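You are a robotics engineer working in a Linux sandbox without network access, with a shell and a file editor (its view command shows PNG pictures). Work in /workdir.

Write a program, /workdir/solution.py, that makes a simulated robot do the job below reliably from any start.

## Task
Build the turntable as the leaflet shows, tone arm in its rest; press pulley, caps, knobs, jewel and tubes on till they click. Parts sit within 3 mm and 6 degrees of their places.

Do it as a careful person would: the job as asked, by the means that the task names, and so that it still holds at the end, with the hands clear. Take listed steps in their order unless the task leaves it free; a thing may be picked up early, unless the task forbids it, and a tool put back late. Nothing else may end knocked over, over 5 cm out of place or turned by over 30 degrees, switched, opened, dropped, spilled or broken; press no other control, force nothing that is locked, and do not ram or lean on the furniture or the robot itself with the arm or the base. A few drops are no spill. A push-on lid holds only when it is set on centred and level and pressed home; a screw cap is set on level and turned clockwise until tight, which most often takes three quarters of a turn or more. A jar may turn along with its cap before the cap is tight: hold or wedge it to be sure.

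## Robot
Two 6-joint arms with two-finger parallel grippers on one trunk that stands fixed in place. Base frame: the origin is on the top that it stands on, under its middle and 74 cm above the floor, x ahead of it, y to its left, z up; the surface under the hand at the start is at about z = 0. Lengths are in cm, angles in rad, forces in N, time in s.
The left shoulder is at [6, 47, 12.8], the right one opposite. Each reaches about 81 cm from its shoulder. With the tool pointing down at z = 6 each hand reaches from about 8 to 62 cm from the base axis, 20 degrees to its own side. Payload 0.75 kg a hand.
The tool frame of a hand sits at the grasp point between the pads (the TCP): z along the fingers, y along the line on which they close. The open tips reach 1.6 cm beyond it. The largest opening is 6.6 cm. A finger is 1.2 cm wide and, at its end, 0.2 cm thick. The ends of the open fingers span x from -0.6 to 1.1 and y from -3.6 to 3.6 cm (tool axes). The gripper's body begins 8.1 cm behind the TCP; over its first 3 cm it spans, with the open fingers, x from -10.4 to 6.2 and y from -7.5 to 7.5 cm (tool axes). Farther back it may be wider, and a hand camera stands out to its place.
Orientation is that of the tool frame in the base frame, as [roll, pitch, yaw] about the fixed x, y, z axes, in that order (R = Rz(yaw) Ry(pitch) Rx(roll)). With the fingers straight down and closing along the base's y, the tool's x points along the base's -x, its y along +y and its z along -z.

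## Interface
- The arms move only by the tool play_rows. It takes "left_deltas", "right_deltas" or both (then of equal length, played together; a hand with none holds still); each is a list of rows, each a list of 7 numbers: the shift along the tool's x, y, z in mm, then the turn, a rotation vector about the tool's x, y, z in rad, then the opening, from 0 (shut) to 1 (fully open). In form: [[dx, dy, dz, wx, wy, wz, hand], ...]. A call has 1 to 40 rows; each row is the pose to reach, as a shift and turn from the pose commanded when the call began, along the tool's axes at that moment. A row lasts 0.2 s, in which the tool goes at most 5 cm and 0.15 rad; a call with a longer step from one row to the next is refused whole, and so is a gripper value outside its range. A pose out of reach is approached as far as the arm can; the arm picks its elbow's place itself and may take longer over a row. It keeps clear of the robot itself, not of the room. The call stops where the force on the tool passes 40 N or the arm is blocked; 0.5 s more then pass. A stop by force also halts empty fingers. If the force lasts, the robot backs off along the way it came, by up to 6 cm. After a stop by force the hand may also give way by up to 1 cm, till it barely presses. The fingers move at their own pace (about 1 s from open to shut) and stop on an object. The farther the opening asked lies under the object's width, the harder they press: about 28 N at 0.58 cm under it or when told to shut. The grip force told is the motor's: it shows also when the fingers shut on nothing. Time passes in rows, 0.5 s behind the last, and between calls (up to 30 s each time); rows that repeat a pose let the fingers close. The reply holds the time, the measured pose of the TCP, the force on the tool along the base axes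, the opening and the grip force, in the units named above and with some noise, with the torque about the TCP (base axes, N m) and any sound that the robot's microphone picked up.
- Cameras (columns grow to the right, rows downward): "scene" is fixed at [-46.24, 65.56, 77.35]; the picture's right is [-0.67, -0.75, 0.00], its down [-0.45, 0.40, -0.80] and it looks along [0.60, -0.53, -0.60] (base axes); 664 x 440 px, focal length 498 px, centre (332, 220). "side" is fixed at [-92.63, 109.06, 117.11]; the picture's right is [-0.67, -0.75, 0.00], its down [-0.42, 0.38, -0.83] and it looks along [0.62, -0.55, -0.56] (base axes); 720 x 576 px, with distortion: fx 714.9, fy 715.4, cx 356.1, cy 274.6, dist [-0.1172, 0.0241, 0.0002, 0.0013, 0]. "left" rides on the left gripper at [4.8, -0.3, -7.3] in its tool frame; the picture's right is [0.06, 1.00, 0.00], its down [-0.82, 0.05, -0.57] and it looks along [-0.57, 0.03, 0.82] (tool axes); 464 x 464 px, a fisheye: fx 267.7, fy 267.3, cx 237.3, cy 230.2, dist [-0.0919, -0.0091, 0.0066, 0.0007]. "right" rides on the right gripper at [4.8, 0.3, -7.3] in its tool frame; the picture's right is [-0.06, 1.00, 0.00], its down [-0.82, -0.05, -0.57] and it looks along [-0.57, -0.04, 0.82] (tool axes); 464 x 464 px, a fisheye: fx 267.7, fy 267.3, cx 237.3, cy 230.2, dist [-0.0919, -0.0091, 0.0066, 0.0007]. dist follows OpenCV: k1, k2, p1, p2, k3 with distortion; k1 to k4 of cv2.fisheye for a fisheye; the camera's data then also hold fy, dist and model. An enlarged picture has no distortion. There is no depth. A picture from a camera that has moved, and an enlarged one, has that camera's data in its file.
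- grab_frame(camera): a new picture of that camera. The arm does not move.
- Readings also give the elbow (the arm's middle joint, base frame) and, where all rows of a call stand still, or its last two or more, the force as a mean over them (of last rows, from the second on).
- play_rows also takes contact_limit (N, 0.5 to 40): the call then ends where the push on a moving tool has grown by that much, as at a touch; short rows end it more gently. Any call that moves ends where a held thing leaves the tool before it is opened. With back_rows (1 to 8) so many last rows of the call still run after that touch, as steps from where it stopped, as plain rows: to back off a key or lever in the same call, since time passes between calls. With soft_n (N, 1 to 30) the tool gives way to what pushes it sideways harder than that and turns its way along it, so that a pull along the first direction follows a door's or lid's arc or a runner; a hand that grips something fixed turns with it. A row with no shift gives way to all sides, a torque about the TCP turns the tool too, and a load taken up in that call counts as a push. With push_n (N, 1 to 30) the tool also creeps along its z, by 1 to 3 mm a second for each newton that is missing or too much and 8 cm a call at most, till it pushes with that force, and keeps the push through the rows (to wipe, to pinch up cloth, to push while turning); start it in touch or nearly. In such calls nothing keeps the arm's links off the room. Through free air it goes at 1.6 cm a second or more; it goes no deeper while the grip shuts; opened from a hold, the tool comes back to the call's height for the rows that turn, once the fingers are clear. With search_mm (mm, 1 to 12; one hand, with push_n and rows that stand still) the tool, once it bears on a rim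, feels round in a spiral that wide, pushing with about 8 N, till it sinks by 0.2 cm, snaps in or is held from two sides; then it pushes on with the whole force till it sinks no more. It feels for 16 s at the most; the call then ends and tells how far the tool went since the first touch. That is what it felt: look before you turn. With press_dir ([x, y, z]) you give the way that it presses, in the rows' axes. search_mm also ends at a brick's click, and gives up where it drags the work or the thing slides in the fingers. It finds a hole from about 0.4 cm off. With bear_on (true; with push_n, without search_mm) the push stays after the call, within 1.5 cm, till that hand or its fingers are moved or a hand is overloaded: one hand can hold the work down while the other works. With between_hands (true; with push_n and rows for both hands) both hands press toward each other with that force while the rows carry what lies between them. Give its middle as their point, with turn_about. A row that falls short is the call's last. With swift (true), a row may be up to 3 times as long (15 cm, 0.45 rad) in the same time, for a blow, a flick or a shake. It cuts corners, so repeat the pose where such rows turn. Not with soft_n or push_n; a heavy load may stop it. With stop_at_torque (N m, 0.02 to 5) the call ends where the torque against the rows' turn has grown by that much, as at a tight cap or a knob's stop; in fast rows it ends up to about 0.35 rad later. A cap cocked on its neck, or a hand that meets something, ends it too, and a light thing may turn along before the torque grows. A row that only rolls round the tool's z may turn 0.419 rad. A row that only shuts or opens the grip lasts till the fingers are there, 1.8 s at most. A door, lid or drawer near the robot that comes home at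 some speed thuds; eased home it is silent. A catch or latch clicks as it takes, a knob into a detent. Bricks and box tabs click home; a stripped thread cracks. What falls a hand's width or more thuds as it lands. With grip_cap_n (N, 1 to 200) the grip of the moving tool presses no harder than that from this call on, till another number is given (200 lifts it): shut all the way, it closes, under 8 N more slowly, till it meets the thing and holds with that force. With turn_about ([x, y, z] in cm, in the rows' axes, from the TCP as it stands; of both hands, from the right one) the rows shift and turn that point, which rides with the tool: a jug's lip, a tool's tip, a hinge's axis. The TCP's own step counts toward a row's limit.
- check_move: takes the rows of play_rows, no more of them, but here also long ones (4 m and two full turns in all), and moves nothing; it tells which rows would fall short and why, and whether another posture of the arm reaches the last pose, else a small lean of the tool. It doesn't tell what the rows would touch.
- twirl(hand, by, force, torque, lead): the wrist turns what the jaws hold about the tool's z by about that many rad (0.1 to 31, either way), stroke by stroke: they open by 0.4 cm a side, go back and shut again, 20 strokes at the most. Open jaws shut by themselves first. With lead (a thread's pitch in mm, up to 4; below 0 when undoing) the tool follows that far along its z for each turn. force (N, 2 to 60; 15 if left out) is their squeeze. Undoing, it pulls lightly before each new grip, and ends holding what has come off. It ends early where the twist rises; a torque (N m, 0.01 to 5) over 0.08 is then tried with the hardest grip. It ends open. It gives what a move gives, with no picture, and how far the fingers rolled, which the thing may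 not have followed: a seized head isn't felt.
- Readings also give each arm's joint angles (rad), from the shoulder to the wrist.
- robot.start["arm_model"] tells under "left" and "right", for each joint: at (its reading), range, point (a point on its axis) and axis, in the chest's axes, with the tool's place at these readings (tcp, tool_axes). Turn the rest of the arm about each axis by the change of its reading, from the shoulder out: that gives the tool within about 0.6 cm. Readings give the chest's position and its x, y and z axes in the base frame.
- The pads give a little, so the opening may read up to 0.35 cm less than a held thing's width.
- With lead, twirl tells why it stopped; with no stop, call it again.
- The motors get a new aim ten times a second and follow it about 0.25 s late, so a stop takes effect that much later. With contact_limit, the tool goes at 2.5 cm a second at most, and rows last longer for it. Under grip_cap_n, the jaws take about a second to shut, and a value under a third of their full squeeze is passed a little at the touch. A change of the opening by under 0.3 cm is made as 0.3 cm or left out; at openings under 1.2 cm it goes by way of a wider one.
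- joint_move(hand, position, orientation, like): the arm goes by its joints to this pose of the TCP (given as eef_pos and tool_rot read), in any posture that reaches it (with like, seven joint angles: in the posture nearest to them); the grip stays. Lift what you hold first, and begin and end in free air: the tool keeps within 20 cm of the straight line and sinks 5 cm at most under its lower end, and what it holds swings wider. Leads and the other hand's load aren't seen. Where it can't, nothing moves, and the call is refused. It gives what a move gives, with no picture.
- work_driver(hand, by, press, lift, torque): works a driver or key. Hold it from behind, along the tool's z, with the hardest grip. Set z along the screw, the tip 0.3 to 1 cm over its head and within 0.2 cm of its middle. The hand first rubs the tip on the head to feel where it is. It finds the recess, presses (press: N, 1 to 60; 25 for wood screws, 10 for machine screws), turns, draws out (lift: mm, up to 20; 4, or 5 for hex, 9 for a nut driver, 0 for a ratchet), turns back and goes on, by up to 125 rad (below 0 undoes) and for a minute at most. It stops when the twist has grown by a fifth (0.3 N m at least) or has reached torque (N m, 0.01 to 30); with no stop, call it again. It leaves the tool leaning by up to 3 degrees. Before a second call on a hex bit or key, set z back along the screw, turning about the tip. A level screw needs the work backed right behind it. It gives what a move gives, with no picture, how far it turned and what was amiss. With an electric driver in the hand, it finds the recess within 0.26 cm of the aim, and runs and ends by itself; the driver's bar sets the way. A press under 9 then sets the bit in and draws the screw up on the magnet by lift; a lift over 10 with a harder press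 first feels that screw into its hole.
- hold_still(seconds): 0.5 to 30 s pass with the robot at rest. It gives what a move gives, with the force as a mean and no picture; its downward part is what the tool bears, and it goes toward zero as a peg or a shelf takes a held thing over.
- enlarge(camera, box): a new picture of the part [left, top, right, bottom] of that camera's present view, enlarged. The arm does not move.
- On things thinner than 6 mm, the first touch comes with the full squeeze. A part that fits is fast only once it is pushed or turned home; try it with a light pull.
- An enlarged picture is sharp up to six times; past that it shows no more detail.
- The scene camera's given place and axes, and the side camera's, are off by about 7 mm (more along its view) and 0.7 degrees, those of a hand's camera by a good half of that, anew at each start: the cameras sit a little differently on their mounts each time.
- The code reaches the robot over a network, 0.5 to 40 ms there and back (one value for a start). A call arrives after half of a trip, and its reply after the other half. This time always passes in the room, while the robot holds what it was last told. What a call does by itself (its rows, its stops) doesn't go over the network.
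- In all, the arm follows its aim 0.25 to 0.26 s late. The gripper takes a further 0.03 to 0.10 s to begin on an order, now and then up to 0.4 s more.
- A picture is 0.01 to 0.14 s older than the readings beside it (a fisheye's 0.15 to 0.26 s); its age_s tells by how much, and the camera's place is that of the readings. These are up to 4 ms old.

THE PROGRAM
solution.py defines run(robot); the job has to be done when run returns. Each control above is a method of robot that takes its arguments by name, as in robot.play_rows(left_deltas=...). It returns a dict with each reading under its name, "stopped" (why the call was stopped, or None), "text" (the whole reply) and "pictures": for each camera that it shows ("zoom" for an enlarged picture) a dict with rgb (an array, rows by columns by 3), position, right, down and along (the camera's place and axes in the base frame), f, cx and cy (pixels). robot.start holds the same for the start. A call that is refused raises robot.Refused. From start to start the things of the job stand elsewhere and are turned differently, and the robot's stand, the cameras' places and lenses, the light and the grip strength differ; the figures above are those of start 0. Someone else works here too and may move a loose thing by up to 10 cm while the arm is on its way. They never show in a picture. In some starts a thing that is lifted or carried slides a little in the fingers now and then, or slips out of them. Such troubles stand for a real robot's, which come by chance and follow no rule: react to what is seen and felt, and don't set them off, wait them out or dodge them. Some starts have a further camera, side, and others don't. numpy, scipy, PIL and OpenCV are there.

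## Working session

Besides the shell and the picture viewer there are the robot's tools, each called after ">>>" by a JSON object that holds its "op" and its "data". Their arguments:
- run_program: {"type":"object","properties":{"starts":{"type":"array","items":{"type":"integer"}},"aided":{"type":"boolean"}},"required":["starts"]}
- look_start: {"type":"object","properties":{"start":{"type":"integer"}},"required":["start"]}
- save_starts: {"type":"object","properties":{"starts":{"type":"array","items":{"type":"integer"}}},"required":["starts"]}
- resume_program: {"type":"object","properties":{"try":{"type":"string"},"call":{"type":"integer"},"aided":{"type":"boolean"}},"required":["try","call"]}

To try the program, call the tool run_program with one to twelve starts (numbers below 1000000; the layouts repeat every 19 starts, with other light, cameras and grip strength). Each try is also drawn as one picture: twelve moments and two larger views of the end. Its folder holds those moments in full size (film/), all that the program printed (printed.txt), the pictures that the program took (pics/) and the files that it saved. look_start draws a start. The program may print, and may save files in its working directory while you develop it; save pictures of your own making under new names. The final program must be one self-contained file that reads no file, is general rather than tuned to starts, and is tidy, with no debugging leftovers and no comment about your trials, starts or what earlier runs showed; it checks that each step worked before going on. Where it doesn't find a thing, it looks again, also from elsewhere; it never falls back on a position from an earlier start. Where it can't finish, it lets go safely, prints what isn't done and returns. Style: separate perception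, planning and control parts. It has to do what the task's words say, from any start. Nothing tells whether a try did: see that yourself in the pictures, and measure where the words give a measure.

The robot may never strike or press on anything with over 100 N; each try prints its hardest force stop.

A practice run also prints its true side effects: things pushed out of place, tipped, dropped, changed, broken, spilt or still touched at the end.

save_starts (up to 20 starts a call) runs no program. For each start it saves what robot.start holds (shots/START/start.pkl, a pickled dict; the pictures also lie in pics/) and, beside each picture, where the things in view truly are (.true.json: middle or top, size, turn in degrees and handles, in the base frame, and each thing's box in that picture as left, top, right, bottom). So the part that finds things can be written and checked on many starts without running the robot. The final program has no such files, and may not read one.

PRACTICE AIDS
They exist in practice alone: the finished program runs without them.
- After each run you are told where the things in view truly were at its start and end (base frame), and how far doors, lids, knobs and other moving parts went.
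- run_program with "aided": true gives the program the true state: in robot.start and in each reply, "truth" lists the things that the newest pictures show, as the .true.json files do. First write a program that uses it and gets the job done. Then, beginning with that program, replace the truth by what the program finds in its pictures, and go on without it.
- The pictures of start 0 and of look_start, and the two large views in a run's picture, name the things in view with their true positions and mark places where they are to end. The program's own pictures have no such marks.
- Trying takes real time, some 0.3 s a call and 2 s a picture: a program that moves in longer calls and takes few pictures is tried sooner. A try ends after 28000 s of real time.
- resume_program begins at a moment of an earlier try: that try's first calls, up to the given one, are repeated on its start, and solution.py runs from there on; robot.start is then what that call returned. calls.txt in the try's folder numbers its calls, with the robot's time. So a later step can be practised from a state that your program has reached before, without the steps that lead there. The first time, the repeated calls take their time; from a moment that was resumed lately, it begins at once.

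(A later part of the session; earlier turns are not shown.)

```bash
cd /workdir && cat src/22_room.py && cat src/55_moves.py
```

```text
# =============================================================================
# The room: what else stands on the table, and where everything is
# =============================================================================

MAST = [Lathe([(5.0, 0.0), (5.0, 4.8), (3.8, 4.8), (3.8, 9.5)]), rod((0, 0, 8), (-19, 0, 60), 2.6)]
LEAFLET_STAND = Block([(x, y, z) for y in (-21.2, 21.2) for x, z in ((0, 0), (0, 0.5), (14.9, 26.3), (19.5, 0))])
UNSEEN_STAND = Block([(x, y, z) for y in (-45.0, 45.0) for x, z in ((45, 0), (60, 26.3), (65, 0))])
TABLE_AREA = ((-10.0, 76.0), (-86.0, 86.0))     # the table lies within this
SAFE_AREA = ((-4.0, 66.0), (-56.0, 68.0))      # and no wall stands within this


def arm_base(side):
    x, y, _ = SHOULDER[side]
    return [post(x, y, [(7.5, 0.0), (7.5, 7.5), (5.5, 7.5), (5.5, 15.5)]), box((x - 20, x), (y - 7, y + 7), (0, 6))]


def base_margin(side, points):
    """How far these points of a hand stay outside the space that the robot keeps free about that arm's base."""
    radii = np.interp(points[:, 2], [0, 3, 6, 9, 12, 15, 18, 24], [9.4, 10.8, 12.0, 9.6, 7.3, 8.2, 8.6, 4.5])
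    return (np.linalg.norm((points - SHOULDER[side])[:, :2], axis=1) - radii).min()


BASE_PLATES = [post(x, y, [(10.9, -1.0), (10.9, 0.6)]) for x, y, _ in SHOULDER.values()]


def arm_links(side, q):
    shoulder, elbow, wrist = joint_frames(side, q)[1][1:4]
    knee = shoulder + 30.0 * rot_z(q[0]) @ rot_y(q[1])[:, 2]
    return [rod(shoulder, knee, 3.8), rod(knee - 0.5 * (elbow - knee), elbow, 3.8), rod(elbow, wrist, 3.8)]


def whole_arm(side, q):
    return arm_links(side, q) + moved(fingers(FULL_OPENING) + HAND_BODY, tool_pose(side, q))


@dataclass(eq=False)
class Part:
    kind: Kind
    pose: np.ndarray
    confirmed: bool = False     # views from several sides agree on it
    can_wait: bool = False      # it is in the way of nothing, and will still be in reach when it is due

    @property
    def solids(self):
        return moved(self.kind.solids, self.pose)

    @property
    def centre(self):
        return apply(self.pose, self.kind.centre)

    @property
    def level(self):
        """The height of what it rests on."""
        lowest = apply(self.pose, self.kind.points)[:, 2].min()
        return next((level for level in (0.0, DECK_HEIGHT) if abs(lowest - level) < 0.6), lowest)

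    def matches(self, other):
        """Whether this is the same part in the same place."""
        return self.kind is other.kind and math.dist(self.centre, other.centre) < 0.7

    def lies_like(self, other):
        """Whether this is a part of the same kind in much the same posture."""
        alike = np.diag(self.pose[:3, :3].T @ other.pose[:3, :3])
        axis = abs(alike[2]) if self.kind.reversible else alike[2]
        return self.kind is other.kind and min(axis, (1.0, alike[0], abs(alike[0]))[self.kind.turns]) > 0.85


class World:
    """What is known of the table and the things on it."""

    def __init__(self):
        self.plinth = None
        self.stand = UNSEEN_STAND
        self.table = SAFE_AREA
        self.loose = []      # parts that lie about
        self.filled = []     # seats that have their part
        self.clicked = []    # seats whose part has been heard to click
        self.missed = []     # parts that the fingers did not get where they had been seen

    def is_done(self, seat):
        return seat in self.filled and (seat in self.clicked or not seat.clicks)

    def vacate(self, seat):
        self.filled = [other for other in self.filled if other is not seat]
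        self.clicked = [other for other in self.clicked if other is not seat]

    def furniture(self):
        return [self.stand, *MAST, *arm_base("left"), *arm_base("right")]

    def turntable(self):
        """The plinth with the parts fitted so far, in the plinth's frame."""
        return PLINTH + [solid for seat in self.filled for solid in seat.solids]

    def things(self, without=None):
        """The turntable and the loose parts, in the base frame."""
        solids = [] if self.plinth is None else moved(self.turntable(), self.plinth)
        return solids + [solid for part in self.loose if part is not without for solid in part.solids]

    def beyond_deck(self, points):
        """How far points lie outside the deck, seen from above."""
        return (np.abs(apply(inverse(self.plinth), points)[..., :2]) - DECK_CORNER).max(-1)

    def outward(self, point):
        """The level direction from the nearest point of the deck to a point beside it."""
        local = apply(inverse(self.plinth), point)[:2]
        return self.plinth[:3, :2] @ unit(local - np.clip(local, -DECK_CORNER, DECK_CORNER))

    def tiles(self):
        """Points within 5 cm of all the places where a part would not stand out against the table:
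        on the deck, along the plinth's foot, and on the platter."""
        deck = [(x, y, 0.0) for x in (-12.6, -4.2, 4.2, 12.6) for y in (-7.2, 0.0, 7.2)]
        foot = [(x, y, -DECK_HEIGHT) for x in (-18.0, -9.0, 0.0, 9.0, 18.0) for y in (-12.0, -4.0, 4.0, 12.0)
                if abs(x) > DECK_CORNER[0] or abs(y) > DECK_CORNER[1]]
        mat = np.array([(x, y, MAT_HEIGHT) for x in (-4.5, 4.5) for y in (-4.5, 4.5)])
        platters = [self.plinth @ seat.pose for seat in self.filled if seat.kind is PLATTER]
        platters += [part.pose for part in self.loose if part.kind is PLATTER]
        return np.concatenate([apply(self.plinth, np.array(deck + foot)), *(apply(T, mat) for T in platters)])

    def has_room_for(self, part):
        """Whether the part can be there without cutting into what is known, or hanging in the air."""
        points, beneath = apply(part.pose, part.kind.points), np.array([[*part.centre[:2], part.level]])
        return (nearest(self.things(), points, 0.0) > -0.6 and nearest(self.furniture(), part.centre[None], 0.1) > 0.0
                and (part.level < 1.5 or nearest(self.things(), beneath, 9.0) < 0.4 + 0.2 * part.kind.extent))

    def trust_in(self, part):
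        """1, less for each vain attempt to take this part in this place, the more so in this posture."""
        return math.prod(0.88 if part.lies_like(other) else 0.94 for other in self.missed if part.matches(other))

    def missing(self):
        """The kinds of the parts that are neither fitted nor known to lie somewhere, one entry a part."""
        kinds = [seat.kind for seat in STEPS if seat not in self.filled]
        for part in self.loose:
            if part.kind in kinds:
                kinds.remove(part.kind)
        return kinds

    def when_due(self, kind, tidied):
        """This world as it will be when the last part of a kind is due, and that part's seat.
        Unless `tidied`, the parts that are fitted by then also still lie about."""
        later = copy.copy(self)
        seat = [seat for seat in STEPS if seat.kind is kind][-1]
        later.filled = STEPS[:STEPS.index(seat)]
        later.loose = [part for part in self.loose if not tidied or KINDS.index(part.kind) >= KINDS.index(kind)]
        return later, seat

    def note_plinth(self, sighted):
        """Enters a sighted pose of the plinth, unless it bears out the known one."""
        if self.plinth is None or np.linalg.norm(difference(sighted, self.plinth) * [1, 1, 0, 0, 0, DECK_CORNER[0]]) > 0.7:
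            self.plinth = sighted
            for part in self.loose:
                part.can_wait = False

    def take_note(self, part):
        """Enters a sighted part. Returns whether that told anything new."""
        for known in self.loose:
            if known.kind is part.kind and np.linalg.norm(known.centre - part.centre) < 1.8:
                known.pose = part.pose
                return False
        if part.kind not in self.missing():
            return False
        self.loose.append(part)
        return True


# =============================================================================
# Planning: how to hold a part, and by which moves to bring it to its seat
# =============================================================================

CLEARANCE = 1.1     # by which the fingers are opened wider than a part
DOUBT = 0.7         # by which a part seen from afar may lie nearer to the plinth
SLIGHT_TILTS = (0, 12, -12, 20, -20, 30, -30, 40, -40)
STEEP_TILTS = tuple(sign * tilt for tilt in (35, 45, 50, 58, 75, 90, 105, 125, 135, 145, 165, 180) for sign in (1, -1))
SHUT = Hold(0.0, 0.0)


@dataclass(frozen=True)
class Grip:
    """A way of holding a part: the arm, the place on the part, and the hand's tilt from its axis (degrees)."""
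    side: str
    hold: Hold
    tilt: int

    @property
    def opening(self):
        return min(self.hold.width + CLEARANCE, FULL_OPENING)

    def tool(self, kind):
        """The tool's pose in the part's frame."""
        hold, tilt = self.hold, math.radians(self.tilt)
        overhang = 0.3 * abs(math.cos(tilt)) + 0.5 * abs(math.sin(tilt))
        height = max(hold.height + 0.3, min(hold.height, 0.2) + overhang)
        if abs(self.tilt) > 110:
            height = min(height, kind.height - 0.2 - overhang)
        tool = hand_down(UP * height, math.radians(hold.spin), tilt) @ pose(-PINCH)
        return tool if hold.frame is None else hold.frame @ tool


@dataclass(frozen=True)
class Poke(Grip):
    """The shut fingertips poised over a part's top, with their lower corner near its axis."""
    POISE = 0.7
    opening = 0.0

    def tool(self, kind):
        tip = np.array([TIP_X + np.clip(0.055 * self.tilt, -0.45, 0.45), 0.0, TIP_Z])
        return hand_down(UP * (kind.height + self.POISE), 0.0, math.radians(self.tilt)) @ pose(-tip)


@dataclass(order=True)
class Stance:
    """The tool's pose for a grip on a part that rests somewhere, and how awkward that is."""
    cost: float
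    tool: np.ndarray = field(compare=False)
    gap: float = field(default=None, compare=False)      # measured only when needed; a small one adds to the cost
    confirmed: bool = field(default=False, compare=False)


class Station:
    """A pose in which a part rests, to be taken from or brought to. `rise` is the straight way above it."""

    def __init__(self, part, rise, obstacles):
        self.kind, self.pose, self.rise, self.obstacles = part.kind, part.pose, rise, obstacles
        self._stances = {}

    def stances(self, grip):
        """The stances for a grip that have not been ruled out, the cheapest first."""
        if grip not in self._stances:
            self._stances[grip] = sorted(self.find_stances(grip))
        return self._stances[grip]

    def least_cost(self, grip):
        return min((stance.cost for stance in self.stances(grip)), default=math.inf)

    def stance(self, grip):
        """The best stance for this grip that has room, or None."""
        stances = self.stances(grip)
        while stances and stances[0].gap is None:
            first = stances.pop(0)
            first.gap = self.clearance(grip, first.tool)
            if first.gap > 0.2:
                first.cost += 1.5 * (1.0 - first.gap) ** 3
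                bisect.insort(stances, first)
        return stances[0] if stances else None

    def confirm(self, grip, in_reach):
        """Strikes off the best stances for a grip till the robot allows one. Returns whether the first stands."""
        first = self.stance(grip)
        while (stance := self.stance(grip)) and not stance.confirmed:
            stance.confirmed = in_reach(grip.side, stance.tool, grip.opening)
            if not stance.confirmed:
                self.stances(grip).pop(0)
        return first is not None and first.confirmed

    def find_stances(self, grip):
        count, held = self.kind.turns or 24, grip.tool(self.kind)
        for turn in np.arange(count) * 2 * math.pi / count:
            tool = self.pose @ pose(rotation=rot_z(turn)) @ held
            slope = abs(tool[2, 1]) / grip.hold.slope
            if slope < 1.0 and tool[2, 2] < -0.5 and within_limits(q := joints_for(grip.side, tool)):
                above = joints_for(grip.side, shifted(tool, UP * self.rise))
                if within_limits(above) and np.abs(q - above).max() < 1.0:
                    yield Stance(posture_cost(q) + 2 * math.acos(min(1.0, -tool[2, 2])) ** 2 + 0.8 * slope ** 2, tool)

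    def clearance(self, grip, tool):
        """The least gap about the hand on its way down to this pose, up to 1 cm."""
        gap, hull = 1.0, bare_hull(grip.opening)
        for height in (0.0, 1.5, 3.5, 6.0, 9.0):
            if gap > 0.2:
                q = joints_for(grip.side, raised(grip.side, tool, tool[2, 3] + height))
                gap = self.obstacles[grip.side].gap(q, hull, gap)
        return gap


def posture_cost(q):
    """Small for joints that are well within their limits, an elbow that is bent and a hand that is not rolled far."""
    margin = np.minimum(q - JOINT_LOW, JOINT_HIGH - q)
    return float(3 * (np.maximum(0.3 - margin, 0) ** 2).sum() + 6 * max(0.98 - q[2], 0.0) ** 2 + 0.02 * q[5] ** 2)


@dataclass
class Move:
    """One pick and place. `seat` is None if the part is only put down to be taken anew."""
    part: Part
    grip: Grip
    pick: np.ndarray      # the tool's poses
    place: np.ndarray
    seat: Seat
    cost: float           # of this move and those that must follow

    @property
    def hover(self):
        """The tool's pose with the part a little above its seat's mouth."""
        return raised(self.grip.side, self.place, self.place[2, 3] + self.seat.depth + 1.2)


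Link = collections.namedtuple("Link", "cost grip start end")


class Planner:
    """Finds the cheapest chain of moves that brings a part to its seat, by way of free places if need be.

    `in_reach` tells whether the robot allows a tool pose; `failures` counts the vain attempts with each grip.
    """

    MOVE_COST = 1.0

    def __init__(self, world, part, in_reach, failures):
        self.world, self.part, self.kind = world, part, part.kind
        self.in_reach, self.failures = in_reach, failures
        self.obstacles = {side: Obstacles(side, world, part) for side in SIDES}
        self.start = Station(part, 1.5, self.obstacles)
        self.levels = (0.0, DECK_HEIGHT)
        self.upright = part.pose[2, 2] > 0.7
        self.grips = [Grip(side, hold, tilt) for hold in self.kind.holds for tilt in self.tilts(hold) for side in SIDES]

    def tilts(self, hold):
        """The tilts of the hand that are worth trying with a hold."""
        if hold.endwise:
            return (-20, -30, -40, -50, -145) if is_lying(self.part.pose) else ()
        if hold.slope > 0.5:
            return () if self.upright else (0, 20, -20)
        return SLIGHT_TILTS + (() if self.upright else STEEP_TILTS)

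    def easiest(self, grips, surcharge):
        """The grip with the cheapest stance at the part that the robot allows, and its cost; or None and infinity."""
        def cost(grip):
            return self.start.least_cost(grip) + surcharge(grip)

        while (hope := cost(grip := min(grips, key=cost))) < math.inf:
            if self.start.stance(grip) and cost(grip) == hope and self.start.confirm(grip, self.in_reach):
                return grip, hope
        return None, math.inf

    def cost_to_take(self):
        return self.easiest(self.grips, lambda grip: grip.hold.risk)[1]

    def best_poke(self):
        """The best way to press the part down from above, and the tool's pose poised for it; or None."""
        pokes = [Poke(side, SHUT, tilt) for tilt in SLIGHT_TILTS + (4, -4, 8, -8) for side in SIDES]
        poke = self.easiest(pokes, lambda poke: 0.25 * self.failures[poke])[0]
        return poke and (poke, self.start.stance(poke).tool)

    def move_aside(self, now, seat):
        """A move that can be made in the world `now`, and leaves the part where it can be taken in this one."""
        self.start = Station(self.part, 1.5, {side: Obstacles(side, now, self.part) for side in SIDES})
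        self.levels = (0.0,)
        return self.first_move(seat, direct=False)

    def first_move(self, seat, direct=True):
        goal = Station(Part(self.kind, self.world.plinth @ seat.pose), seat.depth + 1.0, self.obstacles)
        while chain := self.cheapest_chain(self.start, goal, direct):
            if all(station.confirm(link.grip, self.in_reach) for link in chain for station in (link.start, link.end)):
                _, grip, start, end = chain[0]
                return Move(self.part, grip, start.stance(grip).tool, end.stance(grip).tool,
                            seat if end is goal else None, sum(link.cost for link in chain))
        return None

    def cheapest_chain(self, start, goal, direct):
        best, least, visited = None, 30.0, set()
        queue = [(0.0, start, [])]
        while queue:
            queue.sort(key=lambda entry: entry[0])
            spent, here, chain = queue.pop(0)
            if (direct or chain) and (last := self.link(here, goal, least - spent, fitting=True)):
                best, least = chain + [last], spent + last.cost
            if least - spent > 2 * self.MOVE_COST + (0.0 if self.upright else 2.0):
                for stop in self.free_stations:
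                    if stop not in visited and (step := self.link(here, stop, least - spent - self.MOVE_COST)):
                        visited.add(stop)
                        queue.append((spent + step.cost, stop, chain + [step]))
        return best

    def link(self, start, end, limit, fitting=False):
        """The cheapest single move between two stations that costs less than `limit`, or None."""
        best, hopes = None, []
        for grip in self.grips:
            cost = self.MOVE_COST + grip.hold.risk + 0.3 * self.failures[grip]
            if fitting and self.kind is TUBE and grip.tilt < 0:     # the camera would see the glass end on
                cost += 0.6
            if not (fitting and grip.hold.frame is not None) and cost + start.least_cost(grip) < limit:
                hopes.append((cost + start.least_cost(grip) + end.least_cost(grip), cost, grip))
        for hope, cost, grip in sorted(hopes, key=lambda entry: entry[0]):
            if hope < limit and start.stance(grip) and end.stance(grip):
                cost += start.stance(grip).cost + end.stance(grip).cost
                if cost < limit:
                    limit, best = cost, Link(cost, grip, start, end)
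        return best

    def free_stations(self):
        """Free places for the part, in each useful posture. A tube is not stood up, as its glass hardly shows then."""
        headings = [rot_z(k * math.pi / 3) for k in range(6)]
        rotations = headings if self.kind.turns else [UPRIGHT]
        if not self.upright:
            lying = [heading @ rest for rest in filter(is_lying, self.kind.rests) for heading in headings]
            rotations = lying if self.kind is TUBE else rotations + lying
        return [Station(Part(self.kind, at), 1.5, self.obstacles)
                for at in free_poses(self.world, self.part, rotations, self.levels)]


def free_poses(world, part, rotations, levels):
    """For each rotation a few roomy poses of the part: handy for the one arm, for the other, or for both."""
    solids = world.things(part)[1:] + world.furniture() + BASE_PLATES
    grids = np.array([level_grid(((4.0, 60.0), (-56.0, 56.0)), 1.0, level) for level in levels])
    beyond_deck = world.beyond_deck(grids)
    room = np.where(grids[..., 2] > 1.0, 0.5 - beyond_deck, beyond_deck - 0.5)
    for solid, height in itertools.product(solids, (-0.1, 0.5, 2.0, 4.0)):
        room = np.minimum(room, solid.distance(grids + UP * height))
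    away = np.array([np.linalg.norm((grids - SHOULDER[side])[..., :2], axis=-1) for side in SIDES])
    cramped = np.maximum(18.0 - np.linalg.norm(grids[..., :2], axis=-1), 0.0)
    for rotation in rotations:
        footprint = np.zeros((25, 25), np.uint8)
        footprint[tuple(np.round((part.kind.points - part.kind.centre) @ rotation[:2].T).astype(int).T + 12)] = 1
        spare = np.array([cv2.erode(layer, footprint, borderValue=0.0) for layer in room])
        for awkward in (np.abs(away - 38).max(0), *np.abs(away - 38)):
            cost = np.where(spare > 1.8, 0.25 * np.maximum(awkward, 8) + 0.5 * cramped - np.minimum(spare, 6.0), np.inf)
            for _ in range(3):
                if np.isfinite(cost.min()):
                    place = grids[np.unravel_index(np.argmin(cost), cost.shape)]
                    cost[np.linalg.norm(grids - place, axis=-1) < 7] = np.inf
                    yield resting(part.kind, rotation, place)


def next_move(world, seat, in_reach, failures):
    """The next move towards filling a seat, or None. Parts that lie on the turntable, would be hemmed in later,
    or hem in the part that is due, are moved aside first."""
    def planner(part, at=world):
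        return Planner(at, part, in_reach, failures)

    def first_aside(parts):
        for part in parts:
            later, its_seat = world.when_due(part.kind, False)
            if part.kind is not seat.kind and (move := planner(part, later).move_aside(world, its_seat)):
                return move
        return None

    def best_move(parts):
        moves = filter(None, (planner(part).first_move(seat) for part in parts if part.kind is seat.kind))
        return min(moves, key=lambda move: move.cost, default=None)

    for part in world.loose:
        if part.level == 0.0 and not part.can_wait:
            later = world.when_due(part.kind, True)[0]
            later.plinth = shifted(world.plinth, DOUBT * world.outward(part.centre))
            cost = planner(part, later).cost_to_take()
            part.can_wait = cost < 0.85 or cost < planner(part).cost_to_take() + 0.5
    urgent = [part for part in world.loose if not part.can_wait]
    beside = (part for part in world.loose for due in world.loose
              if due.kind is seat.kind and math.dist(part.centre, due.centre) < part.kind.extent + 7.0)
    return first_aside(urgent) or best_move(urgent) or best_move(world.loose) or first_aside(beside)


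class Approach:
    """The straight way down of a held part to the pose `at`, turned as little as can be from how it is held now."""

    def __init__(self, at, load, tool):
        now, turns = (tool @ load.pose)[:3, :3], load.kind.turns
        options = [at[:3, :3] @ rot_z(2 * math.pi * k / turns) for k in range(turns)]
        options = options or [turn_between(now[:, 2], at[:3, 2]) @ now]
        self.home = pose(at[:3, 3], max(options, key=lambda rotation: np.trace(rotation @ now.T)))
        self.held = load.pose

    def tool(self, height):
        """The tool's pose with the part so high above its home."""
        return shifted(self.home, UP * height) @ inverse(self.held)

    def foot(self, tool):
        return (tool @ self.held)[:3, 3]

    def height(self, tool):
        return self.foot(tool)[2] - self.home[2, 3]
```

```bash
cd /workdir && cat src/39_parts.py && cat src/80_fitter.py src/90_run.py
```

```text
# =============================================================================
# Perception: telling the parts apart
# =============================================================================

# The scores from which a sighting is ...
SURE = 0.5            # believed from one view
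RECOGNISED = 0.42     # believed where the part was expected
LIKELY = 0.37         # believed if several views agree
FAINT = 0.3           # worth another look


def is_lying(T):
    return bool(abs(T[2, 2]) < 0.5)


def resting(kind, rotation, place):
    """The pose of a part so turned that rests on the level of `place`, with its middle above that point."""
    offset = rotation @ kind.centre
    return pose(place - [offset[0], offset[1], (kind.points @ rotation[2]).min()], rotation)


def settled(kind, T):
    """A sighted pose, levelled to the nearest way in which the part can rest."""
    rotation = T[:3, :3]
    lowest = math.atan2(-rotation[2, 1], -rotation[2, 0])
    spins = [rot_z(2 * math.pi * k / kind.turns) for k in range(kind.turns)] or [rot_z(lowest)]
    up = max((spin @ rest[2] for spin in spins for rest in kind.rests), key=lambda up: up @ rotation[2])
    rotation = turn_between(rotation @ up, UP) @ rotation
    if not kind.turns and abs(up[2]) < 0.9:
        rotation = rotation @ rot_z(lowest)
    return pose(apply(T, kind.centre) - rotation @ kind.centre, rotation)


def is_propped(kind, T):
    """Whether a pose is clearly none in which the part can rest by itself."""
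    return bool(np.linalg.norm(difference(settled(kind, T), T)[3:5]) > min(0.14, 0.5 / kind.extent))


def postures(kind, ways_up):
    """The turns that a part may have with these ways up."""
    count = max(24, 12 * round(kind.extent / 1.7)) if kind.turns else 24
    headings = [rot_z(2 * math.pi * k / count) for k in range(count)]
    on_end = headings[:count // kind.turns if kind.turns else 1]
    return [(kind, heading @ up) for up in ways_up for heading in (on_end if abs(up[2, 2]) > 0.999 else headings)]


def as_packed(kinds):
    """The postures in which parts come in the kit."""
    return [posture for kind in kinds for posture in postures(kind, [LYING if kind is TUBE else UPRIGHT])]


def as_fallen(kinds):
    return [posture for kind in kinds for posture in postures(kind, kind.rests)]


def as_propped(kinds):
    return [posture for kind in kinds for posture in postures(kind, kind.leanings)]


@dataclass
class Sighting:
    part: Part
    edges: float       # how well the outline, the colours and the bare ground about it bear it out, each 0 to 1
    colours: float
    ground: float

    @property
    def score(self):
        return self.edges ** 0.5 * self.colours ** 0.3 * self.ground ** 0.2


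class Closeup:
    """An enlarged part of a view, in which parts are looked for. `others` are solids that may hide them."""

    def __init__(self, view, picture, others):
        self.view, self.picture, self.screens = view, picture, view.screens(others)
        self.camera = view.camera
        self.hues = view.hues(picture)
        self._suits = {}
        self.free = 1 - self.covered([solid for solid in others if solid.slim])
        self.over_deck = self.covered([solid for solid in others if not solid.slim])

    def covered(self, solids):
        """How far each pixel shows any of the solids, 0 to 1."""
        far = apply(self.camera, 90.0 * self.picture.grid(4))
        taken = hidden_by(solids, self.camera[:3, 3], far.reshape(-1, 3)).reshape(far.shape[:2])
        return cv2.resize(taken.astype(np.float32), tuple(self.picture.size))

    def unlike(self, paint):
        middle, spread = PAINTS[paint]
        return (((self.hues - np.float32(middle)) / np.float32(spread)) ** 2).sum(2)

    def suits(self, paint):
        """How well each pixel that shows no other part suits a paint, 0 to 1. The deck must not pass for orange."""
        if paint not in self._suits:
            self._suits[paint] = self.free / (1 + (self.unlike(paint) / 6) ** 2)
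            if paint == "orange":
                self._suits[paint] *= 1 - self.over_deck * np.clip((self.unlike(paint) - self.unlike("wood") + 3) / 3, 0, 1)
        return self._suits[paint]

    def marks(self, kind, T):
        """The part's painted points that show, and not just edge on, when it is at T in the camera's frame;
        with their paints."""
        points, paints = kind.marks(is_lying(self.camera @ T))
        shown = showing(self.picture, T, points, self.screens)
        for aside in ((1, 0, 0), (-0.5, 0.87, 0), (-0.5, -0.87, 0)):
            shown &= ~hidden_by(kind.solids, apply(inverse(T), 0.25 * T[2, 3] * np.array(aside)), points)
        return [(points[i], paints[i]) for i in np.flatnonzero(shown)]

    def lay(self, kind, rotation, through, level):
        """The pose of a part resting on `level` whose middle shows in line with the point `through`."""
        eye = self.camera[:3, 3]
        height = apply(resting(kind, rotation, UP * level), kind.centre)[2]
        place = plane_hits(eye, unit(through - eye), height)
        return resting(kind, rotation, np.array([place[0], place[1], level]))

    def try_out(self, kind, rotation, through, level, reach):
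        """Slides one posture over the picture within `reach` cm. Returns the score and where it suits best."""
        T = inverse(self.camera) @ self.lay(kind, rotation, through, level)
        marks = [(point, self.suits(paint)) for point, paint in self.marks(kind, T)]
        score, T = sweep(self.picture, kind.solids, T, reach * self.picture.scale(T[:3, 3]), self.screens, 3, marks)
        return score, Part(kind, self.lay(kind, rotation, apply(self.camera @ T, kind.centre), level))

    def refine(self, part):
        """Fits a part closely and judges the fit."""
        kind, back, propped = part.kind, inverse(self.camera), is_propped(part.kind, part.pose)
        rise, slant = (1.0, 15.0) if propped else (0.25, 6.0) if part.level else (0.15, 0.7)
        prior = in_axes(back[:3, :3], firmness((0.6, 0.6, rise), (slant, slant, 8.0)))
        fit = fit_edges([self.picture], kind.solids, back @ part.pose, prior, self.screens, (14,) * propped + (12, 8, 5, 3, 2))
        whole = len(edges_in(self.picture, kind.solids, fit.pose)[0])
        in_picture = self.picture.shows(apply(fit.pose, kind.points)).mean() * fit.count / max(whole, 1)
        marks = self.marks(kind, fit.pose)
        colours = np.mean([self.value(self.suits(paint), apply(fit.pose, point)) for point, paint in marks] or [0.5])
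        edges = fit.support * min(1.0, in_picture / 0.6) / (0.7 if kind.polished and is_lying(part.pose) else 1.0)
        found = self.camera @ fit.pose
        found = Part(kind, found if propped and is_propped(kind, found) else settled(kind, found))
        return Sighting(found, edges, float(colours), self.ground_about(kind, fit.pose, part.level))

    def value(self, image, point):
        u, v = np.round(self.picture.project(point)).astype(int)
        return image[v, u]

    def ground_about(self, kind, T, level):
        """The share of bare ground in a ring round the part's outline. The black platter counts for half."""
        outline = np.zeros(self.hues.shape[:2], np.uint8)
        for solid in kind.solids:
            corners = self.picture.project(apply(T, solid.surface(0.4)))
            cv2.fillConvexPoly(outline, cv2.convexHull(corners.clip(-2000, 2000).astype(np.int32)), 1)
        away = cv2.distanceTransform(1 - outline, cv2.DIST_L2, 3) / self.picture.scale(T[:3, 3])
        ring = np.argwhere((away > 0.2) & (away < 0.45))[::7]
        points = plane_hits(self.camera[:3, 3], self.picture.rays(ring[:, ::-1]) @ self.camera[:3, :3].T, level + 0.1)
        v, u = ring[showing(self.picture, inverse(self.camera), points, self.screens)].T
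        on_platter = abs(level - MAT_HEIGHT) < 0.8 or level > DECK_HEIGHT + 3.5
        ground = self.suits("black") / 2 if on_platter else np.maximum(self.suits("table"), self.suits("wood"))
        return float(ground[v, u].mean()) if len(v) else 0.3

    def recognise(self, options, through, reach, level, most=7):
        """Sightings of parts in any of these postures about the point `through`. At `most` so many are fitted closely."""
        tries = [self.try_out(kind, rotation, through, level, reach) for kind, rotation in options]
        chosen, each = [], most if len({kind for kind, _ in options}) == 1 else 3
        for _, part in sorted(tries, key=lambda entry: -entry[0]):
            if len(chosen) < most and sum(other.kind is part.kind for other in chosen) < each:
                chosen.append(part)
        return [self.refine(part) for part in chosen]

    def confirm(self, part, reach):
        """The sighting of a part that is expected within `reach` cm of its place."""
        slid = self.try_out(part.kind, part.pose[:3, :3], part.centre, part.level, reach)[1]
        starts = [slid, part] if np.linalg.norm(slid.centre - part.centre) > 0.5 else [slid]
        return best_first(map(self.refine, starts))[0]


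def best_first(sightings):
    return sorted(sightings, key=lambda sighting: -sighting.score)


class Inquiry:
    """Works out from several closeups what a thing that has been glimpsed is, and how it lies."""

    def __init__(self, world, glimpsed):
        self.world, self.glimpsed = world, glimpsed
        self.closeups = []
        self.guesses = {}      # for each part that it may be, the sightings in all the closeups

    def add(self, closeup):
        for part, sightings in self.guesses.items():
            sightings.append(closeup.confirm(part, 0.6))
        self.closeups.append(closeup)
        kind = self.glimpsed.kind
        self.guess(closeup, as_fallen([kind]) + [(kind, self.glimpsed.pose[:3, :3])])
        self.guess(closeup, as_packed(other for other in KINDS if 0.0 < abs(other.extent - kind.extent) < 0.6))

    def allow_for_props(self):
        """Also considers that the part may lean on something, or balance on its edge."""
        for closeup in self.closeups:
            self.guess(closeup, as_propped([self.glimpsed.kind]))

    def guess(self, closeup, options):
        fresh, glimpsed = [], self.glimpsed
        reach = 1.2 + 0.3 * glimpsed.kind.extent
        for sighting in best_first(closeup.recognise(options, glimpsed.centre, reach, glimpsed.level, 50)):
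            part = sighting.part
            if len(fresh) < 6 and not any(map(part.lies_like, fresh)) and self.world.has_room_for(part):
                fresh.append(part)
                self.guesses[part] = [sighting if each is closeup else each.confirm(part, 0.6) for each in self.closeups]

    def verdict(self):
        """The likeliest part, its mean score, and its lead over any other kind or posture.
        As a propped part has the freedom to fit almost anything a little, it has to fit better."""
        scores = {part: np.mean([sighting.score for sighting in sightings]) * self.world.trust_in(part)
                  - 0.1 * is_propped(part.kind, part.pose) for part, sightings in self.guesses.items()}
        if not scores:
            return None, 0.0, 0.0
        best = max(scores, key=scores.get)
        rival = max((score for part, score in scores.items() if not part.lies_like(best)), default=0.0)
        return Part(best.kind, best.pose, confirmed=True), scores[best], scores[best] - rival


@dataclass
class Spot:
    """Something in a view that is not bare table and not a known thing."""
    point: np.ndarray
    radius: float
    whole: bool        # it lies free of the picture's rim and of the known things


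def unexplained_spots(view, world, others):
    """`others` are the solids that are known to stand about."""
    hits = view.table_hits(height=1.0)
    eye = view.camera[:3, 3]
    searched = view.clear & inside(hits, world.table, 2.5) & ~view.covered(others, 4)
    searched &= unit(eye - hits)[..., 2] > 0.55
    odd = cv2.morphologyEx((view.odd & searched).astype(np.uint8), cv2.MORPH_OPEN, disc(1))
    count, labels = cv2.connectedComponents(cv2.morphologyEx(odd, cv2.MORPH_CLOSE, disc(3)))
    rim, spots = widened(~searched, 2), []
    for label in range(1, count):
        patch = labels == label
        rays = unit(hits[patch] - eye)
        middle = plane_hits(eye, unit(rays.mean(0)), 1.0)
        distance = np.linalg.norm(middle - eye)
        radius = np.linalg.norm(rays - unit(middle - eye), axis=1).max() * distance
        inner = cv2.distanceTransform((patch & ~rim).astype(np.uint8), cv2.DIST_L2, 3) * distance / view.picture.focal[0]
        if inner.max() > 0.45 and radius < 13:
            spots.append(Spot(middle, radius, not (patch & rim).any()))
    return spots


def absent_parts(view, world, scenery):
    """The loose parts in whose places the view shows bare table. `scenery(part)` gives all the other solids."""
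    absent, eye = [], view.camera[:3, 3]
    for part in world.loose:
        points = apply(part.pose, part.kind.points[::3])[None]
        if (part.level == 0.0 and unit(eye - part.centre)[2] > 0.7 and view.sample(view.clear, points).min() > 0.9
                and view.sample(view.odd, points).mean() < 0.1 and not hidden_by(scenery(part), eye, points[0]).any()):
            absent.append(part)
    return absent


def sight_held(view, load):
    """Fits a held part, which may have slid down or swung in the fingers. Returns its pose in the tool, and the fit."""
    to_camera = inverse(view.model.camera)
    prior = in_axes(to_camera[:3, :3], firmness((0.2, 0.08, 0.12), (1.0, 2.5, 1.0)))
    down = view.model.camera[:3, :3] @ view.camera[2, :3] * -1.0
    options = []
    for slide, swing in itertools.product((0.0, 0.35, 0.7), (0.0, 0.2, -0.2)):
        start = to_camera @ pose(PINCH + slide * down, rot_y(swing)) @ pose(-PINCH) @ load.pose
        fit = fit_edges([view.picture], load.kind.solids, start, prior, [view.hand], (8, 6, 4, 3, 2, 2))
        unlikely = 0.06 * bool(slide or swing) + 0.8 * np.linalg.norm((fit.pose - start)[:3, 3])
        options.append((fit.support - unlikely, fit))
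    best = max(options, key=lambda option: option[0])[1]
    return view.model.camera @ best.pose, best


def showing_through(picture, solids, T, screens, cover):
    """How clearly those edges of `solids` at T show that the screen `cover` ought to hide, 0 to 1."""
    points, tangents = edges_in(picture, solids, T, screens, pitch=2.0, most=5000)
    covered = ~showing(picture, T, points, [cover])
    if covered.sum() < 4:
        return 0.0
    offsets, clarity = picture.find_edges(*picture.trace(apply(T, points[covered]), tangents[covered] @ T[:3, :3].T), 2)
    return float(np.mean(clarity * np.exp(-(offsets / 1.2) ** 2)))


def sight_fitted(view, picture, world, seat):
    """Looks for a part on its seat. Returns its step from home in the base frame, or None if it is not there."""
    back = inverse(view.camera)
    others = PLINTH + [solid for other in world.filled if other is not seat for solid in other.solids]
    plinth = sight_seat(view, others, world.plinth, seat, [view.hand])[0]
< truncated lines 289-293 >
... for height in np.arange(0.0, seat.depth + 0.4, 0.8):
        fit = fit_edges([picture], seat.kind.solids, back @ shifted(home, UP * height), prior, screens, (12, 8, 6, 4, 3, 2))
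        score = fit.support - showing_through(picture, beneath, back @ plinth, screens, (seat.kind.solids, fit.pose))
        if score > least and fit.count > 15:
            best, least = difference(view.camera @ fit.pose, home), max(score + 0.1, 0.35)
    return best


# =============================================================================
# Control: taking the parts and fitting them
# =============================================================================

OUTLINED = 0.15          # the least that a part's edges bear it out, whatever it mirrors
HOME = 0.25              # a part that is nearer than this to its home is down
PUSHES = (6.0, 12.0, 17.0, 22.0, 26.0, 29.0, 32.0, 35.0, 38.0, 41.0)     # N; a push fit is tried with each in turn
FIRM = 32.0              # N, as measured; more than any push fit takes
AIM_OFFSETS = [(0, 0, 0)] * 3 + [(0.12, 0, 0), (-0.12, 0, 0), (0, 0.12, 0), (0, -0.12, 0)]


class Fitter:
    """Brings the parts to their seats one at a time, and checks each step."""

    def __init__(self, rig, scout):
        self.rig, self.scout, self.world = rig, scout, rig.world
        self.move = None            # the move under way
        self.in_doubt = None        # a part that may no longer be where it was last known to be
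        self.firm_presses = 0       # with which the part now due has been tried in vain
        self.poke_shift = {}        # by arm: where to press that part, from its middle

    def fit(self, seat):
        failures = collections.Counter()
        self.firm_presses, self.poke_shift = 0, {side: np.zeros(3) for side in SIDES}
        for _ in range(24):
            try:
                self.empty_hand()
                if seat in self.world.filled:
                    self.poke(seat, failures)
                else:
                    self.carry_out(self.choose(seat, failures))
                if self.world.is_done(seat) or self.firm_presses >= 8:
                    return
            except Trouble as trouble:
                print(f"{seat.kind.name}: {trouble}; trying again")
                failures[self.move and self.move.grip] += 1
        raise Defeat(f"the {seat.kind.name} could not be fitted")

    def choose(self, seat, failures):
        """The next move towards filling a seat. Missing parts are looked for first."""
        if self.in_doubt is not None:
            if self.in_doubt.confirmed:
                self.world.missed.append(self.in_doubt)
            self.scout.find_again(self.in_doubt.kind, self.in_doubt.centre)
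            self.in_doubt = None
        if not any(part.kind is seat.kind for part in self.world.loose):
            self.scout.find_again(seat.kind, self.world.plinth[:3, 3])
        if move := next_move(self.world, seat, self.rig.in_reach, failures):
            return move
        self.in_doubt = next((part for part in self.world.loose if part.kind is seat.kind), None)
        if self.in_doubt is None:
            raise Defeat(f"the {seat.kind.name} is not to be found")
        if failures[None] > 2:
            raise Defeat(f"the {seat.kind.name} cannot be reached")
        self.world.loose.remove(self.in_doubt)
        raise Trouble("it seems to lie out of reach")

    def carry_out(self, move):
        self.move = move
        sighted = self.look_ahead(move) if move.seat and move.part.kind is PLATTER else None
        if self.pick(move):
            self.insert(move, sighted) if move.seat else self.put_down(move, move.place)
        self.move = None

    def look_ahead(self, move):
        """Sights the plinth with the empty hand from over the seat, for a part that will hide it from the camera."""
        self.rig.travel(move.grip.side, joints_for(move.grip.side, move.hover))
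        return self.sight_plinth_at(self.rig.look(move.grip.side), move.seat)

    def empty_hand(self):
        """Leaves the hand empty and in free air, if a move has been broken off."""
        if self.move is None:
            return
        arm = self.rig.arms[self.move.grip.side]
        if arm.holds:
            self.put_down(self.move, self.move.pick)
            self.in_doubt = self.world.loose.pop()
            self.in_doubt.confirmed = self.move.part.confirmed
        else:
            if arm.load and self.in_doubt is None:
                self.in_doubt = Part(arm.load.kind, arm.pose @ arm.load.pose)
            arm.set_jaws(self.move.grip.opening)
            arm.reach(raised(arm.side, arm.pose, arm.pose[2, 3] + 4.0), free=False)
        self.move = None

    def pick(self, move):
        """Looks at the part from just above, and takes it if it lies as was planned for."""
        part, side, kind = move.part, move.grip.side, move.part.kind
        arm = self.rig.use(side)
        arm.jaws = move.grip.opening / FULL_OPENING
        rise = apply(part.pose, kind.points)[:, 2].max() - apply(move.pick, PINCH)[2] + 2.2
        self.rig.travel(side, joints_for(side, raised(side, move.pick, move.pick[2, 3] + rise)))
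        view = self.rig.look(side)
        sighting = Closeup(view, view.picture, self.scout.in_view(view, part)).confirm(part, 1.5)
        self.world.loose.remove(part)
        self.in_doubt = part
        if sighting.score < RECOGNISED and not (part.confirmed and sighting.edges > OUTLINED):
            return False
        held = inverse(move.pick) @ part.pose
        goal = sighting.part.pose @ inverse(held)
        gap = self.rig.obstacles(side).gap(joints_for(side, goal), bare_hull(arm.opening))
        if np.linalg.norm(sighting.part.centre - part.centre) > 1.0 or gap < 0.1:
            self.world.loose.append(sighting.part)
            self.in_doubt = None
            return False
        move.pick = goal
        arm.reach(*[raised(side, goal, goal[2, 3] + height) for height in (rise - 1.0, 1.0, 0.0)], speed=1.5)
        arm.settle(goal, 0.12, 0.1)
        if arm.pose[2, 3] > goal[2, 3] + 0.4:
            raise Trouble("the fingers came down on something")
        actual = inverse(arm.pose) @ sighting.part.pose
        arm.grasp(Part(kind, shifted(actual, (held - actual)[:3, 3] * [0, 1, 0])), move.grip.hold.width)
        self.in_doubt = None
        return True

    def look_at_load(self, arm):
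        """Learns how the part sits in the fingers. Returns the view."""
        view = self.rig.look(arm.side)
        held, fit = sight_held(view, arm.load)
        if fit.support > 0.25:
            arm.load.pose = held
        return view

    def put_down(self, move, tool):
        """Sets the held part down where it would rest with the tool at this pose."""
        arm, kind = self.rig.arms[move.grip.side], move.part.kind
        level = Part(kind, tool @ inverse(move.grip.tool(kind))).level
        self.rig.travel(arm.side, joints_for(arm.side, shifted(tool, 1.5 * UP)))
        self.look_at_load(arm)
        part = Part(kind, settled(kind, tool @ arm.load.pose))
        part.pose = resting(kind, part.pose[:3, :3], np.array([*part.centre[:2], level]))
        way = Approach(part.pose, arm.load, arm.pose)
        arm.reach(way.tool(0.5), speed=0.8)
        for depth in (0.0, 0.15):
            if way.height(arm.pose) > 0.03:
                arm.reach(way.tool(-depth), speed=0.4, free=False)
        self.world.loose.append(Part(kind, settled(kind, way.home)))
        self.let_go(arm)

    def let_go(self, arm):
        """Opens the fingers and draws them up clear of the part."""
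        top = apply(arm.pose @ arm.load.pose, arm.load.kind.points)[:, 2].max()
        arm.set_jaws(min(arm.load_width + 0.8, FULL_OPENING))
        arm.reach(raised(arm.side, arm.pose, arm.pose[2, 3] + top - apply(arm.pose, PINCH)[2] + 2.5), free=False)

    def insert(self, move, sighted):
        """Sets the held part on its seat. The plinth is looked at from there, unless it has been `sighted` before."""
        arm, seat, depth, hover = self.rig.arms[move.grip.side], move.seat, move.seat.depth, move.hover
        self.rig.travel(arm.side, joints_for(arm.side, hover))
        self.rig.listen()
        self.firm_presses = 0
        for offset in AIM_OFFSETS:
            view = self.look_at_load(arm)
            plinth = self.sight_plinth_at(view, seat) if sighted is None else sighted
            way = Approach(shifted(plinth @ seat.pose, offset), arm.load, arm.pose)
            arm.reach(way.tool(depth + 0.4), speed=0.8)
            arm.settle(way.tool(depth + 0.4), 0.06, 0.2)
            if self.slide_down(arm, way, depth, HOME + 0.2 * seat.clicks):
                break
            arm.relax()
            arm.reach(raised(arm.side, arm.pose, hover[2, 3]), hover, speed=1.0, free=False)
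        else:
            raise Trouble("it does not go onto its seat")
        pushes = PUSHES[1:5] if seat.kind is TUBE else PUSHES[:3] if seat.clicks else (4.0,)
        self.press_home(arm, way.tool(0.0), way.held[:3, 3], pushes)
        self.world.filled.append(seat)
        self.let_go(arm)
        self.check_fitted(seat, self.rig.look(arm.side))

    def sight_plinth_at(self, view, seat):
        """The plinth's pose as it shows about a seat."""
        arm = self.rig.arms[view.side]
        screens = [view.hand, (arm.load.solids if arm.load else [], inverse(arm.model.camera))]
        plinth, fit = sight_seat(view, self.world.turntable(), self.world.plinth, seat, screens)
        if fit.support < 0.3 or np.linalg.norm((plinth @ seat.pose - self.world.plinth @ seat.pose)[:2, 3]) > 1.3:
            arm.reach(raised(arm.side, arm.pose, 22.0))
            self.scout.find_plinth()
            raise Trouble("the plinth did not show where it was expected")
        return plinth

    def slide_down(self, arm, way, depth, near):
        """Lowers the part step by step, and jiggles it if it sticks once it has begun to enter.
        Returns whether it came `near` its home."""
        stuck = 0
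        while (height := way.height(arm.pose)) > near:
            entered, on_chamfer = height < depth - 0.35, height < depth - 0.15
            if stuck > (3 if entered else 2 if on_chamfer else 1):
                return False
            if stuck:
                arm.press(way.tool(height - 0.1), way.foot(arm.pose), 2.0 + 2.0 * stuck, wiggle=1.5 * on_chamfer)
            else:
                step = min(height, 1.2 if entered else height - depth + 0.55)
                arm.reach(way.tool(height - step), speed=0.8 if entered else 0.25, free=False)
            if np.linalg.norm((way.foot(arm.pose) - way.home[:3, 3])[:2]) > 0.6:
                return False
            gained = height - way.height(arm.pose)
            stuck = 0 if gained > (0.25 if stuck else max(step - 0.25, 0.1)) else stuck + 1
        return True

    def press_home(self, arm, tool, point, pushes):
        """Pushes down at a point of the tool's frame, harder and harder till there is a click, the tool sinks
        past where it should end, or the push is firm. Returns whether it came to a firm push, and the point's drift."""
        try:
            for push in pushes:
                sunk = tool[2, 3] - arm.pose[2, 3]
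                if self.rig.clicked or sunk > 0.6 or (push > 20.0 and arm.force > FIRM):
                    break
                arm.press(shifted(tool, -sunk * UP), apply(arm.pose, point), push)
        except Trouble:
            if arm.aim_known:
                raise
            return True, np.zeros(3)
        firm, drift = arm.force > FIRM, (apply(arm.pose, point) - apply(tool, point)) * [1, 1, 0]
        arm.relax()
        return firm, drift

    def poke(self, seat, failures):
        """Presses a fitted part home with the shut fingertips. As a push off its middle cocks it, the next one
        is aimed against the way in which this one drifts."""
        part = Part(seat.kind, self.world.plinth @ seat.pose)
        choice = Planner(self.world, part, self.rig.in_reach, failures).best_poke()
        if choice is None:
            raise Defeat(f"the {seat.kind.name} cannot be pressed on")
        poke, poised = choice
        failures[poke] += 1
        arm = self.rig.use(poke.side)
        arm.jaws = 0.0
        self.rig.travel(arm.side, joints_for(arm.side, raised(arm.side, poised, poised[2, 3] + 1.0)))
        plinth = self.sight_plinth_at(self.rig.look(arm.side), seat)
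        poised = shifted(plinth @ inverse(self.world.plinth) @ poised, self.poke_shift[arm.side])
        arm.reach(poised, speed=0.6)
        arm.settle(poised, 0.06, 0.15)
        touching = shifted(poised, -poke.POISE * UP)
        arm.reach(touching, speed=0.3, free=False)
        firm, drift = self.press_home(arm, touching, np.array([TIP_X, 0.0, TIP_Z]), PUSHES)
        self.poke_shift[arm.side] = np.clip(self.poke_shift[arm.side] - 0.1 * unit(drift), -0.25, 0.25)
        arm.reach(raised(arm.side, arm.pose, poised[2, 3] + 2.0), speed=1.0, free=False)
        self.check_fitted(seat)
        self.firm_presses += firm

    def check_fitted(self, seat, view=None):
        """Makes sure that a part is home: by its click, or else by sight, in case of doubt from several sides.
        If it is not, it counts as loose again."""
        if seat.clicks and self.rig.clicked:
            self.world.clicked.append(seat)
            return
        home, found = Part(seat.kind, self.world.plinth @ seat.pose), None
        looks = itertools.chain([(view, view.picture)] if view else [], itertools.islice(self.scout.close_looks(home), 3))
        for view, picture in looks:
            step = sight_fitted(view, picture, self.world, seat)
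            if step is not None and step[2] < 0.55 and np.linalg.norm(step[3:]) < min(0.1, 0.6 / seat.kind.extent):
                return
            found = found if step is None else step
        self.world.vacate(seat)
        if found is None:
            self.in_doubt = home
        else:
            self.world.loose.append(Part(seat.kind, nudged(home.pose, found)))
        raise Trouble("it is not in its place")

    def stand_down(self):
        """Sets down whatever is still held, and parks the working arm."""
        for _ in range(3):
            try:
                self.empty_hand()
                return self.rig.use(None)
            except Trouble as trouble:
                print(f"While clearing the hands: {trouble}")


def run(robot):
    world = World()
    rig = Rig(robot, world)
    scout = Scout(rig)
    fitter = Fitter(rig, scout)
    try:
        rig.begin()
        scout.survey()
        for seat in STEPS:
            fitter.fit(seat)
    except (Trouble, Defeat) as trouble:
        print(f"Stopped: {trouble}.")
    fitter.stand_down()
    undone = [seat.kind.name + " (on, but not heard to click)" * (seat in world.filled)
              for seat in STEPS if not world.is_done(seat)]
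    print("Not done: " + ", ".join(undone) if undone else "The turntable is built.")
```

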